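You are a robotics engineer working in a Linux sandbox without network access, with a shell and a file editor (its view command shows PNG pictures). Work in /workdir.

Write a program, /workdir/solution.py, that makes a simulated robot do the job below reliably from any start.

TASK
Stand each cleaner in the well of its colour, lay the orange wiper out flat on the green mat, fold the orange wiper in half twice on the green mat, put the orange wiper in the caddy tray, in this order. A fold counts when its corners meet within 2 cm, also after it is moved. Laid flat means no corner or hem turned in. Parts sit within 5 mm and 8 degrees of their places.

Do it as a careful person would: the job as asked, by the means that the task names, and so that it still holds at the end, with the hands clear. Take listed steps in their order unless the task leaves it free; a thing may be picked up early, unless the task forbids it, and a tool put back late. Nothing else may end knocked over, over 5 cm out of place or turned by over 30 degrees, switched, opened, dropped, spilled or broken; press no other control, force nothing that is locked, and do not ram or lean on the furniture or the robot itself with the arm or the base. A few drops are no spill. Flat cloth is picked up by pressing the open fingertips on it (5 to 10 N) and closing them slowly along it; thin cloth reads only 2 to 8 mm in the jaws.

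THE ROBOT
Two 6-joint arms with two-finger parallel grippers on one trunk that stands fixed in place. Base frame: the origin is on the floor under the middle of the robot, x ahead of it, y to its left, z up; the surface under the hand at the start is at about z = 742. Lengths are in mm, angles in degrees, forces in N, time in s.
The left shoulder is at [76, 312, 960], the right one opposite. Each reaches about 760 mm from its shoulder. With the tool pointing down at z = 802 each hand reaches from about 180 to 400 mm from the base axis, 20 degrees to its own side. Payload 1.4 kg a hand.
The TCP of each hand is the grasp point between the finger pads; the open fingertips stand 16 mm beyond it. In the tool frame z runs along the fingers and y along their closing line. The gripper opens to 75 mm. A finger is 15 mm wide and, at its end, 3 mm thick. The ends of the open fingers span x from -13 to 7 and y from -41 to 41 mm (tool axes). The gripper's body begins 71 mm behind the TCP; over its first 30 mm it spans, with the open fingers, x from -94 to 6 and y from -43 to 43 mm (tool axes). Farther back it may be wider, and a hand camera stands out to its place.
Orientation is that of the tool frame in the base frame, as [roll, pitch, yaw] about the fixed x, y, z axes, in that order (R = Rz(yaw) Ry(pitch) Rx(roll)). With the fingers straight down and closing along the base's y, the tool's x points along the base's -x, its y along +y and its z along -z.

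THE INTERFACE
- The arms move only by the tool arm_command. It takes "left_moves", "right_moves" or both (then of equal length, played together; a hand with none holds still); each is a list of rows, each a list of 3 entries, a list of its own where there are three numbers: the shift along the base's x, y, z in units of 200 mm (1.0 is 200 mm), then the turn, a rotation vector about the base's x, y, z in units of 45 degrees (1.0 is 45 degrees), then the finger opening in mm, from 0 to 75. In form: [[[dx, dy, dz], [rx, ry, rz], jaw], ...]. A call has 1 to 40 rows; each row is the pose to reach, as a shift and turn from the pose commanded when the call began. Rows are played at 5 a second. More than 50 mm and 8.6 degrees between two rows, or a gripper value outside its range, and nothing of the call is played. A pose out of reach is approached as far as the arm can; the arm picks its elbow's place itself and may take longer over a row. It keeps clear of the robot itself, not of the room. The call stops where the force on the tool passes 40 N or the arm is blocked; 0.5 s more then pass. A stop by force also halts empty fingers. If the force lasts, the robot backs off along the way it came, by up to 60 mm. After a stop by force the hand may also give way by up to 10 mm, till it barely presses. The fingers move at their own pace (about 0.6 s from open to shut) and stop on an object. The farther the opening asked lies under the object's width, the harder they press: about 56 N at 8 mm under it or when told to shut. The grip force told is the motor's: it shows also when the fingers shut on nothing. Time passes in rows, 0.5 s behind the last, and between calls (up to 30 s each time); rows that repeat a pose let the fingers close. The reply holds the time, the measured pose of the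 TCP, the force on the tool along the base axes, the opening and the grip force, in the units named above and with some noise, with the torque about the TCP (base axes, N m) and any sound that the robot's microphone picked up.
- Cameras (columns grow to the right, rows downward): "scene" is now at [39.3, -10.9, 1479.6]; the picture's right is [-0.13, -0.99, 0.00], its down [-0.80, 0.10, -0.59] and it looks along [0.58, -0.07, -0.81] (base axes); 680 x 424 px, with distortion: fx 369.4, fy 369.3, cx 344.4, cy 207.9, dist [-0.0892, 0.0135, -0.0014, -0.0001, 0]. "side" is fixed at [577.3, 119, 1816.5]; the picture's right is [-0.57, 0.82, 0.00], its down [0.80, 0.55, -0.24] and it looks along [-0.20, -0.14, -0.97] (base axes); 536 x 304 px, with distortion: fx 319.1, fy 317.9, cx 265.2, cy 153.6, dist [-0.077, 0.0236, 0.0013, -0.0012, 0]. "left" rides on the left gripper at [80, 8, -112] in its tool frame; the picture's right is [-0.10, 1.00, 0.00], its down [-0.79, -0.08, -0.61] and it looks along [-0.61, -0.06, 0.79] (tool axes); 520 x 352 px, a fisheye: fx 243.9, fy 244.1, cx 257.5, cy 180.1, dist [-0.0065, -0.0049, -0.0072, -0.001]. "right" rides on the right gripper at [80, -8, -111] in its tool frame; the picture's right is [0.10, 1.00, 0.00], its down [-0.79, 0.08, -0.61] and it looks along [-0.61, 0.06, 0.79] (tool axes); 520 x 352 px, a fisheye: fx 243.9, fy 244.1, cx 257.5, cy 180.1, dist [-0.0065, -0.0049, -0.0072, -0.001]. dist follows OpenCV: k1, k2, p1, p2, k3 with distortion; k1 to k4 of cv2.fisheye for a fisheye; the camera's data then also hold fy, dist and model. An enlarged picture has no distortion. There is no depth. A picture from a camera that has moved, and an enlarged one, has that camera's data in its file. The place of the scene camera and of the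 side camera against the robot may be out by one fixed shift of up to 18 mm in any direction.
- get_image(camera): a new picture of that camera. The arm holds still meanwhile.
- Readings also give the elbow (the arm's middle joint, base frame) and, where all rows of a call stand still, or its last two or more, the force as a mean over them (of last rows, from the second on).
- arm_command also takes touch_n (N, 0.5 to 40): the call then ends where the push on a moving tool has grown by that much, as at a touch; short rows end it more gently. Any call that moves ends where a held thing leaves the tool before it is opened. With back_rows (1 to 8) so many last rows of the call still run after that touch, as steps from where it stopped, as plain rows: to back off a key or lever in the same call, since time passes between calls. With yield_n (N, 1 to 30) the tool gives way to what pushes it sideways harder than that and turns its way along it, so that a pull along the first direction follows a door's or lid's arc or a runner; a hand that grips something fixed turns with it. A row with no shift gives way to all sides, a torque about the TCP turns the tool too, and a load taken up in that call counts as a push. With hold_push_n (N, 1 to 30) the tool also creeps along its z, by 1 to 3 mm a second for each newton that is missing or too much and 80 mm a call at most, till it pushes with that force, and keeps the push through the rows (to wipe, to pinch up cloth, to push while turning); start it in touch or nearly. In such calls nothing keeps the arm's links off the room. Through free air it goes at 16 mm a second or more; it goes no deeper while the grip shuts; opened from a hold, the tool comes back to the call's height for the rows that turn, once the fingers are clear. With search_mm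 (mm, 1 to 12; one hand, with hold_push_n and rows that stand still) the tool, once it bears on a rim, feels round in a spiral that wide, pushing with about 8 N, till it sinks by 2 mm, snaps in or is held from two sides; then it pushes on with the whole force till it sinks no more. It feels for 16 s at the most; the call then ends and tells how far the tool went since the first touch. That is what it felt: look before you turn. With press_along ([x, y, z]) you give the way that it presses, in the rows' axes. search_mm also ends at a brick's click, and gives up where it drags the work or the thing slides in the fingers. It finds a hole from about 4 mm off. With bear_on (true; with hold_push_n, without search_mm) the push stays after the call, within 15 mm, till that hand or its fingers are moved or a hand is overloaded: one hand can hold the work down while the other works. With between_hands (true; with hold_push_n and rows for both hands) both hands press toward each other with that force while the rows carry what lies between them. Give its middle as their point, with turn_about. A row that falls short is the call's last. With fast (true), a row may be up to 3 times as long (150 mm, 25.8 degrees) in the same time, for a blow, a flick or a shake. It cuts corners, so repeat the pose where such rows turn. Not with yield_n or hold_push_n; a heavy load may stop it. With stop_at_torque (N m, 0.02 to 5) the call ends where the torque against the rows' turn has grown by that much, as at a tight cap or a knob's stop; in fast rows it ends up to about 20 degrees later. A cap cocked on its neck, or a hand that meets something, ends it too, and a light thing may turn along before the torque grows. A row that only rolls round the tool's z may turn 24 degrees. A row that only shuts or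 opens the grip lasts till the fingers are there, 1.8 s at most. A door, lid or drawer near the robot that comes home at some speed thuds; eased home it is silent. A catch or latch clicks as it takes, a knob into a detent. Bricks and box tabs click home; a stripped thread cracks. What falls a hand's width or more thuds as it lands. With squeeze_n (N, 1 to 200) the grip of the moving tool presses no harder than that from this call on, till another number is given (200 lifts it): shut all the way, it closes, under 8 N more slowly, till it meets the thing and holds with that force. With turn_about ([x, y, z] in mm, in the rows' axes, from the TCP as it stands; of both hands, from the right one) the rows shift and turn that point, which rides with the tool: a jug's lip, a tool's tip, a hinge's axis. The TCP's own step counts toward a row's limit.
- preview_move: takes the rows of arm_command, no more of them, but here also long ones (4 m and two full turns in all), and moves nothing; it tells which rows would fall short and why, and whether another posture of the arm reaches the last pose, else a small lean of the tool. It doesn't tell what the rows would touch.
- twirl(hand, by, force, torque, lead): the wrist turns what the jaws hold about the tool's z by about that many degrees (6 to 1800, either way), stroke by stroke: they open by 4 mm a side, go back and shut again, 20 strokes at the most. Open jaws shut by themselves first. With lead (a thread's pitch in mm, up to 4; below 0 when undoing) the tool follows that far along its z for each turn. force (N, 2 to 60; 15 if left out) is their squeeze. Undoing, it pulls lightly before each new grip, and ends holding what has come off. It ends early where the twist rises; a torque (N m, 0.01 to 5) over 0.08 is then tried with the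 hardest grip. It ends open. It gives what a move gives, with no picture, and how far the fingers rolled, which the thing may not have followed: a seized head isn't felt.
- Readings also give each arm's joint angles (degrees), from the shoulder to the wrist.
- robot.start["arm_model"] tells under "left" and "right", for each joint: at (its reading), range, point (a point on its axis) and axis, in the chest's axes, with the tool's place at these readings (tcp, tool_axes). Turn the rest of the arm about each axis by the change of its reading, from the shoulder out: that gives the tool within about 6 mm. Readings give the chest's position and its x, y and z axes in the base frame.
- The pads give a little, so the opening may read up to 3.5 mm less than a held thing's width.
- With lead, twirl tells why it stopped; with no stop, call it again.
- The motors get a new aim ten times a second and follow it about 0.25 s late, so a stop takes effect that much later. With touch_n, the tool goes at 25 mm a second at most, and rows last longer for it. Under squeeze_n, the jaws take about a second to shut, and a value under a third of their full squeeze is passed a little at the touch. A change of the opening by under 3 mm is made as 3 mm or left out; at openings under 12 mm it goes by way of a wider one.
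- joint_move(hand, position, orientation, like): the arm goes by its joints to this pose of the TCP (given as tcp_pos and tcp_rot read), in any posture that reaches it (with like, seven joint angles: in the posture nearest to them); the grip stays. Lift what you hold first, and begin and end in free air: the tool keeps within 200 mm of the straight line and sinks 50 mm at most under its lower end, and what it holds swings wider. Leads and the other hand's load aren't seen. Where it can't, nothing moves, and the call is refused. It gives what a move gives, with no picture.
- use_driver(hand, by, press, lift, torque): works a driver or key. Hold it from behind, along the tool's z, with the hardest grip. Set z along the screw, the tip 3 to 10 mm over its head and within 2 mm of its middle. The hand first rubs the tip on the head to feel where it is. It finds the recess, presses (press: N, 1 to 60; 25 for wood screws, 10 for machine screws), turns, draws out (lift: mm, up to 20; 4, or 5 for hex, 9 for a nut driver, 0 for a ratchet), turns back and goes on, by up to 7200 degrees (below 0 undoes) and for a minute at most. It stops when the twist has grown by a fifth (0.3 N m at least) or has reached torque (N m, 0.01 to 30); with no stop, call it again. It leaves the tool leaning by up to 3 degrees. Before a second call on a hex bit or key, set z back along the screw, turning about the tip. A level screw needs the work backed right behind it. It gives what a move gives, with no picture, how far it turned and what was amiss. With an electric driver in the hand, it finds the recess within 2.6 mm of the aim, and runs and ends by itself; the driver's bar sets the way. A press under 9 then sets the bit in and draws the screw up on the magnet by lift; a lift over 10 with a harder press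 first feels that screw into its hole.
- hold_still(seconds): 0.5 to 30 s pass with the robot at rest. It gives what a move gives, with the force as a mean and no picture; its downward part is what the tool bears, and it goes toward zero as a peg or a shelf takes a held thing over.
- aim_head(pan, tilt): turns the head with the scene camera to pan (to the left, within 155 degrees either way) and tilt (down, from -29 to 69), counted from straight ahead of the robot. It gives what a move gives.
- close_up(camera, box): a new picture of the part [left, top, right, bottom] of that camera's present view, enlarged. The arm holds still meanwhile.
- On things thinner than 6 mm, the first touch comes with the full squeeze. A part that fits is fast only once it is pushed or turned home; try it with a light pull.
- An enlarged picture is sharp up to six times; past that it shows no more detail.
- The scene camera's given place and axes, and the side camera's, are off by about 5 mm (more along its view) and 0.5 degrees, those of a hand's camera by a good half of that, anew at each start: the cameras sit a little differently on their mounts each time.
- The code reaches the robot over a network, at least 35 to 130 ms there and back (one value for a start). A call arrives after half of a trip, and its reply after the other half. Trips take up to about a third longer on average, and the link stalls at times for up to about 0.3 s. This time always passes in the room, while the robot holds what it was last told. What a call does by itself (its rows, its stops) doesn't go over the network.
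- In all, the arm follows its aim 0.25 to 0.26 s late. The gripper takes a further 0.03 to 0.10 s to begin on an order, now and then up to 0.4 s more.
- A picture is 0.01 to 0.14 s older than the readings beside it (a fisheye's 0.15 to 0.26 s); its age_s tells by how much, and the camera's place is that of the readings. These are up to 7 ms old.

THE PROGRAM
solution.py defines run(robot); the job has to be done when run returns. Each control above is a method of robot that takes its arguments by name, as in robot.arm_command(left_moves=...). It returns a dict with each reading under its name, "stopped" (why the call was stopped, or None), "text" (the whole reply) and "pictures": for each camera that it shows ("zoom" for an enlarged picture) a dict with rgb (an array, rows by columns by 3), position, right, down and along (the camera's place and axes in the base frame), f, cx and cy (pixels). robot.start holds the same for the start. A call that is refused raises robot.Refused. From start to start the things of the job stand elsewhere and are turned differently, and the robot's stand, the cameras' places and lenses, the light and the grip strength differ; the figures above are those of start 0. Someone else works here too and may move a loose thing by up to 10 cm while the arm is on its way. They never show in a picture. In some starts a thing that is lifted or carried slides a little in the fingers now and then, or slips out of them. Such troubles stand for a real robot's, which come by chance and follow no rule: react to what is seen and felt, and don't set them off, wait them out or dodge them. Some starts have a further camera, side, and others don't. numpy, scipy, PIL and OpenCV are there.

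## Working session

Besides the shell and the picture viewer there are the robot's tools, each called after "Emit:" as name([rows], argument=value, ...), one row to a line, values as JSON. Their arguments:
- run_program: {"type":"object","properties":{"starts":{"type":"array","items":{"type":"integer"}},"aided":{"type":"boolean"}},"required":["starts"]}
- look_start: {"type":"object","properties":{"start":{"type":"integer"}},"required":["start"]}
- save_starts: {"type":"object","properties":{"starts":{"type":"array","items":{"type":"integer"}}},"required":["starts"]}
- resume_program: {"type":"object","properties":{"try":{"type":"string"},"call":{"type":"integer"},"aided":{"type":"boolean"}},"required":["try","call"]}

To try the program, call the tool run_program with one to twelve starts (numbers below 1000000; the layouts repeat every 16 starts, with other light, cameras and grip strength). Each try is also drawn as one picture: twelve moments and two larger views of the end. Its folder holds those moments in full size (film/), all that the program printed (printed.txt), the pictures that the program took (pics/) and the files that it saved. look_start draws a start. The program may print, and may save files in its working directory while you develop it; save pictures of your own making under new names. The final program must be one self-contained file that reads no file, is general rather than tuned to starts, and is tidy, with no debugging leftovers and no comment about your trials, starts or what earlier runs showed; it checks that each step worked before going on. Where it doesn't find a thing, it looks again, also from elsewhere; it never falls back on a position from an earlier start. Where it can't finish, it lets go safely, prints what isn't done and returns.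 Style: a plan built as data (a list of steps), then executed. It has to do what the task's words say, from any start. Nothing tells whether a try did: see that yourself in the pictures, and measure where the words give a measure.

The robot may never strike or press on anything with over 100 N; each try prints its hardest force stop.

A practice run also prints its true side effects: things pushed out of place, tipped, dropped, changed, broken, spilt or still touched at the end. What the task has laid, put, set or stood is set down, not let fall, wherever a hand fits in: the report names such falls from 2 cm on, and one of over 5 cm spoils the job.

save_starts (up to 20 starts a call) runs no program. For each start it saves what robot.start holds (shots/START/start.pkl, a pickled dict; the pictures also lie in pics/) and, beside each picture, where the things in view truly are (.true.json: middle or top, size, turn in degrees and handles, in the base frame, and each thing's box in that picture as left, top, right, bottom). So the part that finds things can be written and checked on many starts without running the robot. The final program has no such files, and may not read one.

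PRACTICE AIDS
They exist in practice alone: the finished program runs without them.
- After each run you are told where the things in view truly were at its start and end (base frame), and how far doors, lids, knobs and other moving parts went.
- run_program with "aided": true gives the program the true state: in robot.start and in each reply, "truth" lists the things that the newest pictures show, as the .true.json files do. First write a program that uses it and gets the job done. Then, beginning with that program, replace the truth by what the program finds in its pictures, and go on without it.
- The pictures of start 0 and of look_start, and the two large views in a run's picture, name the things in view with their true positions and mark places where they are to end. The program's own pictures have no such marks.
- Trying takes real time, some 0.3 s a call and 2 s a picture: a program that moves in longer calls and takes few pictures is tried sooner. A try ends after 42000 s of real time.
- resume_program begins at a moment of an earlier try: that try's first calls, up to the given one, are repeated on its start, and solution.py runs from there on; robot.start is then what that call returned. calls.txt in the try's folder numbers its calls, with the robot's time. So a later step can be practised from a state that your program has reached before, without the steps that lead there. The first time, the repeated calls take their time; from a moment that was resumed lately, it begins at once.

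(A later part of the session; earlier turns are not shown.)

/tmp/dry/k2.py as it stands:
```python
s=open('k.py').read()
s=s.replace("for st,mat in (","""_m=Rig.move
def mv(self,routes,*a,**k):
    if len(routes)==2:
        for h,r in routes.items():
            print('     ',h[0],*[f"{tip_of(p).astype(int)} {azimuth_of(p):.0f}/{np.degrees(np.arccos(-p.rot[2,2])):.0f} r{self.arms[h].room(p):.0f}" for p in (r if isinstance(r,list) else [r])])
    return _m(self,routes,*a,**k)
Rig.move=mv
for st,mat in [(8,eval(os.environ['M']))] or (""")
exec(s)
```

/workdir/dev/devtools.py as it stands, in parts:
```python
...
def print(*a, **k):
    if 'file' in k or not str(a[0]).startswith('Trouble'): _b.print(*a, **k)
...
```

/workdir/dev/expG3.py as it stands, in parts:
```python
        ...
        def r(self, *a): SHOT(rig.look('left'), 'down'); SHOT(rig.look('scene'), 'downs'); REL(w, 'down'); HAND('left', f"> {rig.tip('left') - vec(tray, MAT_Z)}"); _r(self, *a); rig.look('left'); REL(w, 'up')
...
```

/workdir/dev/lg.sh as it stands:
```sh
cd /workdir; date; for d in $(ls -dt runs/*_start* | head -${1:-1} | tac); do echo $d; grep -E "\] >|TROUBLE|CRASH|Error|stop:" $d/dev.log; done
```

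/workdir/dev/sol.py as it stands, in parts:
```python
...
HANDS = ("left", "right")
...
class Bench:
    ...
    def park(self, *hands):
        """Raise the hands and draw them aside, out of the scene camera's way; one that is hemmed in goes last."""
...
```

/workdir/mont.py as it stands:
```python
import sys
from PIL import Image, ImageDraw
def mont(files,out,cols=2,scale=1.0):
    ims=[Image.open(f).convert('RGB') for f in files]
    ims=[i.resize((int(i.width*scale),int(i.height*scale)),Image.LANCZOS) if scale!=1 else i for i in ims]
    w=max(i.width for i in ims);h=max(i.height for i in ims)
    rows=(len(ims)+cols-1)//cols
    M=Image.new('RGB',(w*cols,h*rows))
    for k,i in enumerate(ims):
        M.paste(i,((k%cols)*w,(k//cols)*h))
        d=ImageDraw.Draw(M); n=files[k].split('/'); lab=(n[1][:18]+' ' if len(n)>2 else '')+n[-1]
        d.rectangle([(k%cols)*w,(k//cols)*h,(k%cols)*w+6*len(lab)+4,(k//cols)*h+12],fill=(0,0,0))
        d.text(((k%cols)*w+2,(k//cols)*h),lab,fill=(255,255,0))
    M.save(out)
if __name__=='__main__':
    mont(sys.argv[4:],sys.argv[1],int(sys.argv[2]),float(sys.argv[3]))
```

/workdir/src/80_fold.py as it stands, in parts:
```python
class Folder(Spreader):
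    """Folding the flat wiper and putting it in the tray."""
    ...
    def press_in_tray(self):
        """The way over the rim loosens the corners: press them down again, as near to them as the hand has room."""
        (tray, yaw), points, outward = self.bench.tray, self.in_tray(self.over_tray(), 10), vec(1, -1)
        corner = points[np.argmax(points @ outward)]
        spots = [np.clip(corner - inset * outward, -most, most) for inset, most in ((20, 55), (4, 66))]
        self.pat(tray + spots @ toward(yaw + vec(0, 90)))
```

Emit:
resume_program(try="132_start249", call=408, aided=true)

```text
start 249: the program ran to its end; ended at 762 s after 34 calls; force stops 0; side effects: none; picture: runs/136_start249/film.png
truly, at the start (base frame, mm): contact cleaner can middle [624.0, 85.0, 802.0], turned 12.0 degrees; alcohol bottle middle [555.0, 56.0, 790.0], turned 8.0 degrees; swab tube middle [574.0, 169.0, 785.0], turned -34.0 degrees; grease pen middle [667.0, 160.0, 795.0], turned -120.0 degrees; orange wiper middle [423.0, -177.0, 762.0], its own corners [[484.0, -103.0, 751.0], [480.0, -197.0, 743.0], [365.0, -209.0, 743.0], [421.0, -99.0, 752.0]], 22% lying open; green mat top [410.0, -195.0, 742.0], turned 90.0 degrees; caddy tray top [344.0, 130.0, 744.0], turned 90.0 degrees; blue lead middle [344.0, 433.0, 743.0]; brown lead middle [344.0, 535.0, 743.0]; black lead middle [344.0, 331.0, 743.0]; blue plug middle [472.0, 457.0, 746.0], turned -90.0 degrees; blue plug middle [472.0, 409.0, 746.0], turned -90.0 degrees; brown plug middle [472.0, 511.0, 746.0], turned -90.0 degrees; black plug middle [472.0, 355.0, 746.0], turned -90.0 degrees; brown plug middle [472.0, 559.0, 746.0], turned -90.0 degrees; black plug middle [472.0,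 307.0, 746.0], turned -90.0 degrees
truly, at the end (base frame, mm): contact cleaner can middle [474.0, 197.0, 807.0], turned -38.0 degrees; alcohol bottle middle [474.0, 144.0, 795.0], turned -101.0 degrees; swab tube middle [473.0, 96.0, 790.0], turned -94.0 degrees; grease pen middle [473.0, 56.0, 800.0], turned -39.0 degrees; orange wiper middle [361.0, 137.0, 748.0], its own corners [[440.0, 82.0, 745.0], [439.0, 80.0, 746.0], [440.0, 72.0, 745.0], [440.0, 84.0, 755.0]], 26% lying open; green mat top [410.0, -195.0, 742.0], turned 90.0 degrees; caddy tray top [344.0, 130.0, 744.0], turned 90.0 degrees; brown lead middle [344.0, 535.0, 743.0]; blue lead middle [344.0, 433.0, 743.0]; brown plug middle [472.0, 511.0, 746.0], turned -90.0 degrees; blue plug middle [472.0, 457.0, 746.0], turned -90.0 degrees; black lead middle [344.0, 331.0, 743.0]; brown plug middle [472.0, 559.0, 746.0], turned -90.0 degrees; blue plug middle [472.0, 409.0, 746.0], turned -90.0 degrees; black plug middle [472.0, 355.0, 746.0], turned -90.0 degrees; blue work t-shirt middle [424.0, -716.0, 786.0], its own corners (two of the hem, then the upper outer ends) [[522.0, -759.0, 742.0], [490.0, -740.0, 741.0], [520.0, -676.0, 770.0], [520.0, -691.0, 744.0]], the middle of its top edge [365.0, -695.0, 819.0], 12% lying open
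```

```bash
cd /workdir; dev/lg.sh; d=$(ls -dt runs/*_start* | head -1); grep near $d/dev.log | grep -v seen; python mont.py v/m.png 3 0.9 $(ls $d/my/*.jpg | tail -6)
```

```text
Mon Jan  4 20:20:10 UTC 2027
runs/136_start249
[0 t722] > {'legs': [(18, 8, 28, 0), (43, 6, 14, 0), (62, 6, 14, 0)], 'pat': 1}
[1 t722] > begin 25 [[88, -135, -1], [82, -136, 0], [82, -130, 5], [82, -142, 22]] 822.0
[1 t722] >    seen near -86.4 far 84.1 farR 84.1 right -164.6 tip [-10.2 -33.9  52.6] az 168.0
[3 t724] > leg18 26 [[94, -87, 1], [88, -89, 2], [87, -86, 5], [89, -82, 26]] 799.0
[3 t724] >    seen near -84.6 far 96.2 farR 96.2 right -123.3 tip [-7.8 16.9 28.9] az 168.0
[5 t725] > leg43 26 [[97, -67, 1], [92, -69, 2], [91, -66, 6], [91, -63, 26]] 798.0
[5 t725] >    seen near -70.1 far 98.8 farR 98.8 right -99.1 tip [-5.1 41.5 16.8] az 167.8
[7 t726] > leg62 25 [[96, -50, 1], [91, -52, 2], [90, -48, 6], [91, -45, 25]] 796.0
[7 t726] >    seen near -72.3 far 96.4 farR 96.4 right -75.0 tip [-3.3 61.7 12.5] az 167.6
[12 t735] > True
[12 t735] > tray 24 [[97, -49, 1], [93, -51, 2], [92, -48, 6], [94, -43, 24]] 768.0
[19 t745] > down 16 [[97, -49, 1], [94, -51, 2], [94, -58, 2], [94, -47, 14]] 765.0
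[19 t745] > [ 57.  -20.5  11.9] left tip [398.  111.6 753.9] az -135.1 lean -10.4 roll 0.4 F [-1.2, -1.2, 7.6] w 10.4 0.0
[21 t747] > up 18 [[97, -49, 1], [94, -51, 2], [95, -58, 1], [95, -46, 15]] 765.0
[26 t754] > down 14 [[97, -49, 1], [96, -50, 4], [97, -59, 6], [97, -46, 10]] 765.0
[26 t754] > [ 67.9 -35.7  11.9] left tip [408.9  96.3 753.9] az -145.0 lean -10.5 roll 0.2 F [-2.6, 1.0, 6.2] w 10.4 0.0
[28 t755] > up 16 [[97, -48, 1], [96, -50, 2], [97, -58, 1], [97, -46, 11]] 765.0
[31 t762] > True
[31 t762] > tray 16 [[97, -48, 1], [96, -50, 2], [97, -58, 1], [97, -46, 11]] 765.0
```

View /workdir/v/m.png

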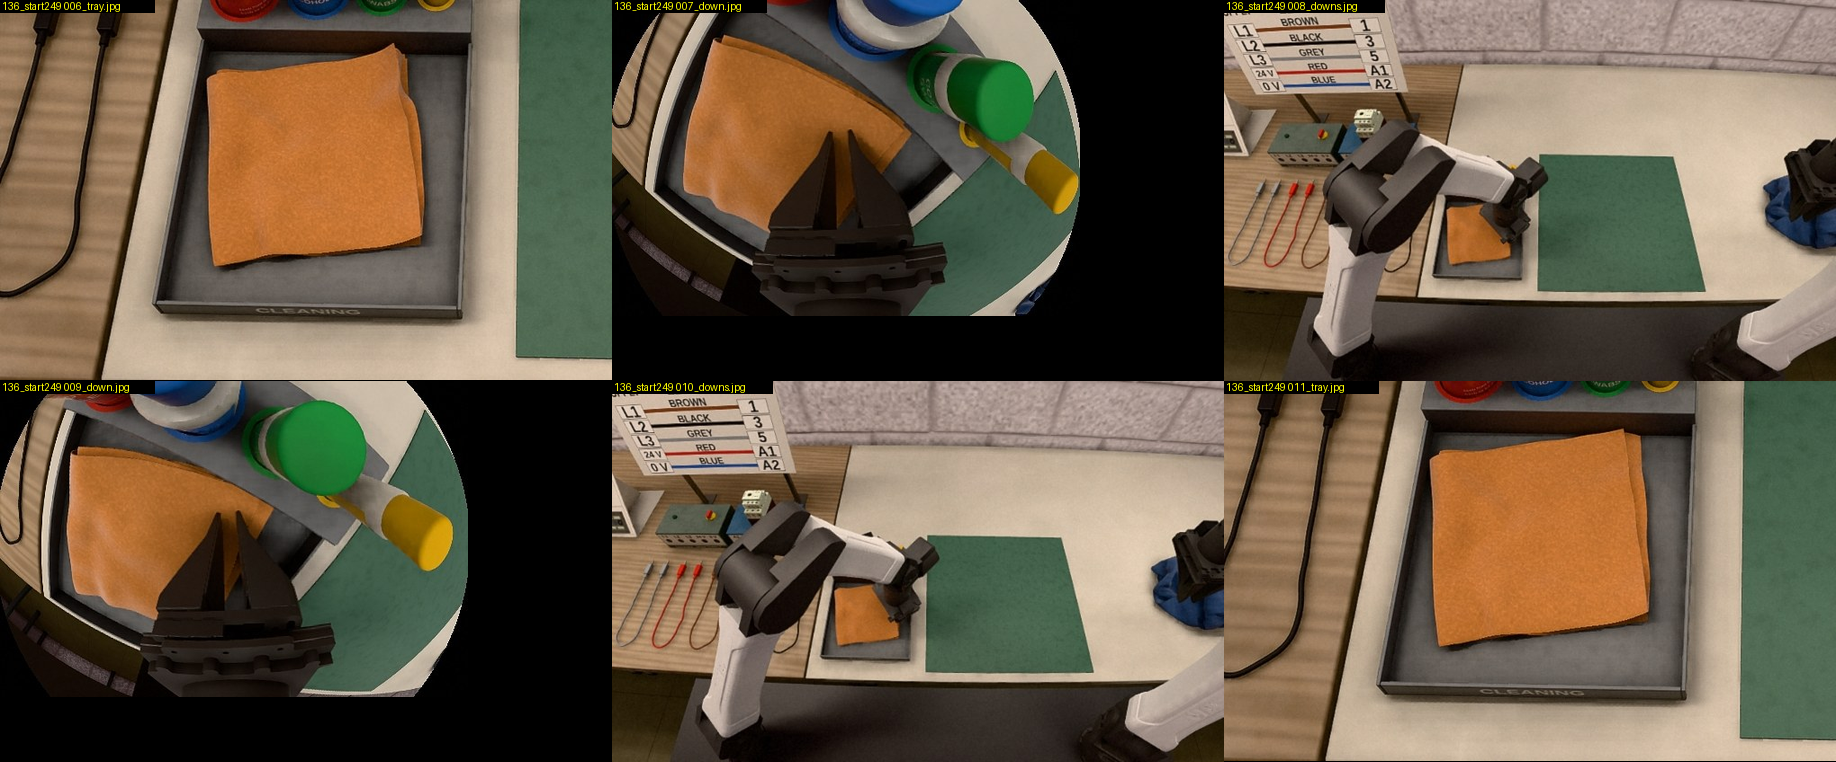

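```bash
cd /tmp/dry && cat k.py | head -60
```

```text
import sys,time; sys.path[:0]=['/workdir','/workdir/dev']
import solution as S, numpy as np, os
from fake import Fake
from solution import *
if os.path.exists('dev.log'): os.remove('dev.log')
for n in 'MARK SHOT DIST HAND PEEK ARCH FLAPS JAWS CURTAIN VIEW ZOOM'.split(): setattr(S,n,lambda *a,**k:0)
if os.environ.get('V'): S.JAWS=lambda w,tag:print('      ',tag,*[f"{h[0]} {w.rig.tip(h).round()} az {azimuth_of(w.rig.pose(h)):.0f} dir {np.degrees(np.arcsin(w.rig.pose(h).rot[:2,2])).round()}" for h in HANDS]); S.PEEK=lambda w,tag,h:S.JAWS(w,tag); S.CURTAIN=S.JAWS
S.Arm.lower=lambda *a:0; S.Folder.covers=lambda *a:False; S.Folder.tunnel=lambda w,h,c,i,f:c+[55,0]; S.Folder.overhang=lambda *a:0
_st=S.Wiper.stances
def st2(self,h):
    r=_st(self,h)
    if os.environ.get("V"): print("       stance",*[f"{k[0]} az {azimuth_of(s.pose)-h[k].azimuth:.0f} lean {np.degrees(np.arcsin(-s.pose.rot[2,0])):.0f}" for k,s in r.items()])
    return r
S.Wiper.stances=st2
S.REGRIP=22; S.stagger=lambda *a:20; S._DEV['top']=0; S._DEV['truth']={'green mat':{'top':[0,0,0]}}
for st,mat in ((8,(360,-95)),(2,(410,-245)),(1,(360,-245)),(11,(360,-45)),(3,(360,-195)),(5,(410,-145))):
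    r=Fake(st); rig=Rig(r); bench=Bench(rig); bench.mat=vec(mat); S._DEV['rig']=rig; furnish(bench)
    P={h:rig.pose(h) for h in HANDS}; J={h:75 for h in HANDS}; worst=[99,99,99,99,0]; where=['']*5
    def check(h,p,R,j):
        P[h]=rig.arms[h].true(Pose(p,R)); J[h]=j; room=rig.arms[h].room(P[h]); c=rig.arms[h].clearance(P[h],gripper_points(j),bench.obstacles())
        g=KDTree(placed(P[OTHER[h]],gripper_points(J[OTHER[h]]))).query(placed(P[h],gripper_points(j)))[0].min()
        l=rig.arms[h].clearance(P[h],gripper_points(j),rig.arms[OTHER[h]].limbs(P[OTHER[h]]))
        for k,v in enumerate([room,c,g,l,-np.degrees(np.arccos(-P[h].rot[2,2]))]):
            if v<worst[k]: worst[k]=v; where[k]=f'{h[0]}{tip_of(P[h]).astype(int)}' if v<(3,12,3,3,-50)[k] else ''
    r.check=check
    def arm_command(_f=r.arm_command,**k):
        if 'left_moves' in k and 'right_moves' in k:
            r.check=None; p0={h:rig.reading(h) for h in HANDS}; out=_f(**k); r.check=check
            for rows in zip(k['left_moves'],k['right_moves']):
                for h,(d,t,j) in zip(HANDS,rows): P[h]=rig.arms[h].true(Pose(p0[h].pos+200*vec(d),turn(45*vec(t))@p0[h].rot)); J[h]=j
                for h,(d,t,j) in zip(HANDS,rows): check(h,p0[h].pos+200*vec(d),turn(45*vec(t))@p0[h].rot,j)
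            return out
        return _f(**k)
    r.arm_command=arm_command
    def poly(pts):
        pts=np.array(pts,float); p=Picture(dict(rgb=np.zeros((900,900,3),np.uint8),position=[*pts.mean(0),1745],right=[0,-1,0],down=[-1,0,0],along=[0,0,-1],f=2000,cx=450,cy=450)); cv2.fillPoly(p.rgb,[np.int32(p.pixels(at_height(pts,745)))],(230,130,50)); return Outline(p)
    def rect(c,yaw,a,b): return poly([c+i*a*toward(yaw)+j*b*toward(yaw+90) for i,j in ((-1,-1),(1,-1),(1,1),(-1,1))])
    sp=Spreader(bench); w=Folder(bench); y=mat[1]
    blunt=poly(sp.target()+np.array([(-146,-120),(-120,-146),(120,-146),(146,-120),(146,120),(120,146),(-120,146),(-146,120)])); slim=rect(sp.target(),0,146,110); flat=rect(sp.target(),0,146,146); half=rect(vec(351,np.clip(-190,y-15,y+12)),0,73,146); quarter=rect(half.middle+[0,73],0,73,73)
    bench.park(*HANDS); print(mat)
    for name,shape,f in (('drag',quarter,lambda:sp.drag(quarter)),('lay',flat,lambda:(setattr(sp,'last_held',[flat.middle+[-140,140],flat.middle+[-140,-140]]),sp.lay(sp.pair(flat)))),('lay2',flat,lambda:(setattr(sp,'last_held',[flat.middle+[140,140],flat.middle+[140,-140]]),sp.lay(sp.pair(flat)))),('lay3',slim,lambda:sp.lay(sp.pair(slim))),('fold1',flat,w.fold_once),('fold2',half,w.fold_again),('stroke',blunt,lambda:[(print('    ',h,tip_of(s.pose).round(),round(azimuth_of(s.pose)),round(lean_of(s.pose))),sp.stroke(h,s,u)) for h,s,u in (setattr(sp,'stroked',0) or sp.strokes(blunt))]),('press',quarter,w.press_corners),('stow',quarter,w.stow)):
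        if len(sys.argv)>1 and name not in sys.argv: continue
        S.Folder.in_tray=lambda self,p,h:np.array([[0,-99.]]); S.Wiper.outline=lambda self:shape; worst[:]=[99,99,99,99,0]; t=time.time(); t0=r.s['t']
        try: f()
        except Trouble as e: print(e); bench.park(*HANDS)
        print('  ',name,round(r.s['t']-t0),f's cpu {time.time()-t:.0f} room/clear/gap/limb/tilt',np.round(worst).astype(int),*where)
```

```bash
cd /tmp/dry && python - <<'E'
s=open('k.py').read()
i=s.index("    for name,shape,f in")
s=s[:i]+'''    S.Folder.over_tray=lambda s:0
    for c in ((70,-70),(95,-92),(55,-92),(95,-45),(50,-55)):
        S.Folder.in_tray=lambda self,p,h:np.array([c],float); worst[:]=[99,99,99,99,0]; t=time.time(); t0=r.s['t']
        try: w.press_in_tray()
        except Trouble as e: print(e); bench.park(*HANDS)
        print('  ',c,round(r.s['t']-t0),f's cpu {time.time()-t:.0f}',np.round(worst).astype(int),*where)
'''
open('k2.py','w').write(s)
E
python k2.py
```

```text
(360, -95)
   (70, -70) 26 s cpu 2 [ 15  14  99  99 -35]     
   (95, -92) 26 s cpu 2 [ 15  14  99  99 -35]     
   (55, -92) 23 s cpu 1 [ 15  22  99  99 -35]     
   (95, -45) 31 s cpu 2 [ 15  18  99  99 -35]     
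   (50, -55) 23 s cpu 1 [ 15  23  99  99 -30]     
(410, -245)
   (70, -70) 25 s cpu 1 [ 15  23  99  99 -35]     
   (95, -92) 25 s cpu 1 [ 15  23  99  99 -35]     
   (55, -92) 25 s cpu 1 [ 15  22  99  99 -30]     
   (95, -45) 29 s cpu 1 [ 12  22  99  99 -10]     
   (50, -55) 25 s cpu 1 [ 15  30  99  99 -30]     
(360, -245)
   (70, -70) 32 s cpu 2 [ 14  14  99  99 -35]     
   (95, -92) 27 s cpu 3 [ 15  14  99  99 -35]     
   (55, -92) 25 s cpu 1 [ 15  22  99  99 -35]     
   (95, -45) 30 s cpu 2 [ 14  22  99  99 -10]     
   (50, -55) 29 s cpu 1 [13 34 99 99 -5]     
(360, -45)
   (70, -70) 26 s cpu 2 [ 15  14  99  99 -35]     
   (95, -92) 25 s cpu 2 [ 15  14  99  99 -35]     
   (55, -92) 23 s cpu 1 [ 15  22  99  99 -35]     
   (95, -45) 30 s cpu 2 [ 15  18  99  99 -35]     
   (50, -55) 23 s cpu 1 [ 15  23  99  99 -30]     
(360, -195)
   (70, -70) 27 s cpu 2 [ 15  14  99  99 -35]     
   (95, -92) 27 s cpu 2 [ 15  14  99  99 -35]     
   (55, -92) 25 s cpu 1 [ 15  22  99  99 -35]     
   (95, -45) 29 s cpu 2 [ 12  22  99  99 -10]     
   (50, -55) 30 s cpu 1 [ 15  23  99  99 -30]     
(410, -145)
   (70, -70) 24 s cpu 1 [ 15  23  99  99 -35]     
   (95, -92) 24 s cpu 1 [ 15  23  99  99 -35]     
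   (55, -92) 24 s cpu 1 [ 15  22  99  99 -30]     
   (95, -45) 30 s cpu 1 [ 15  25  99  99 -35]     
   (50, -55) 24 s cpu 1 [ 15  27  99  99 -30]     
```

```bash
cd /workdir && sed -i 's/((20, 55), (4, 66))/((20, 54), (4, 64))/' src/80_fold.py && ./clean.sh && cp solution.py old/clean_137.py; df -h /workdir | tail -1
```

```text
undefined set()
unused set()
unread attrs set()
2013 lines; longest 136
['print(f"Trouble: {trouble}.")', 'print(f"Not done: {step.name}.")']
/dev/vda        252G   17G   65G  20% /
```

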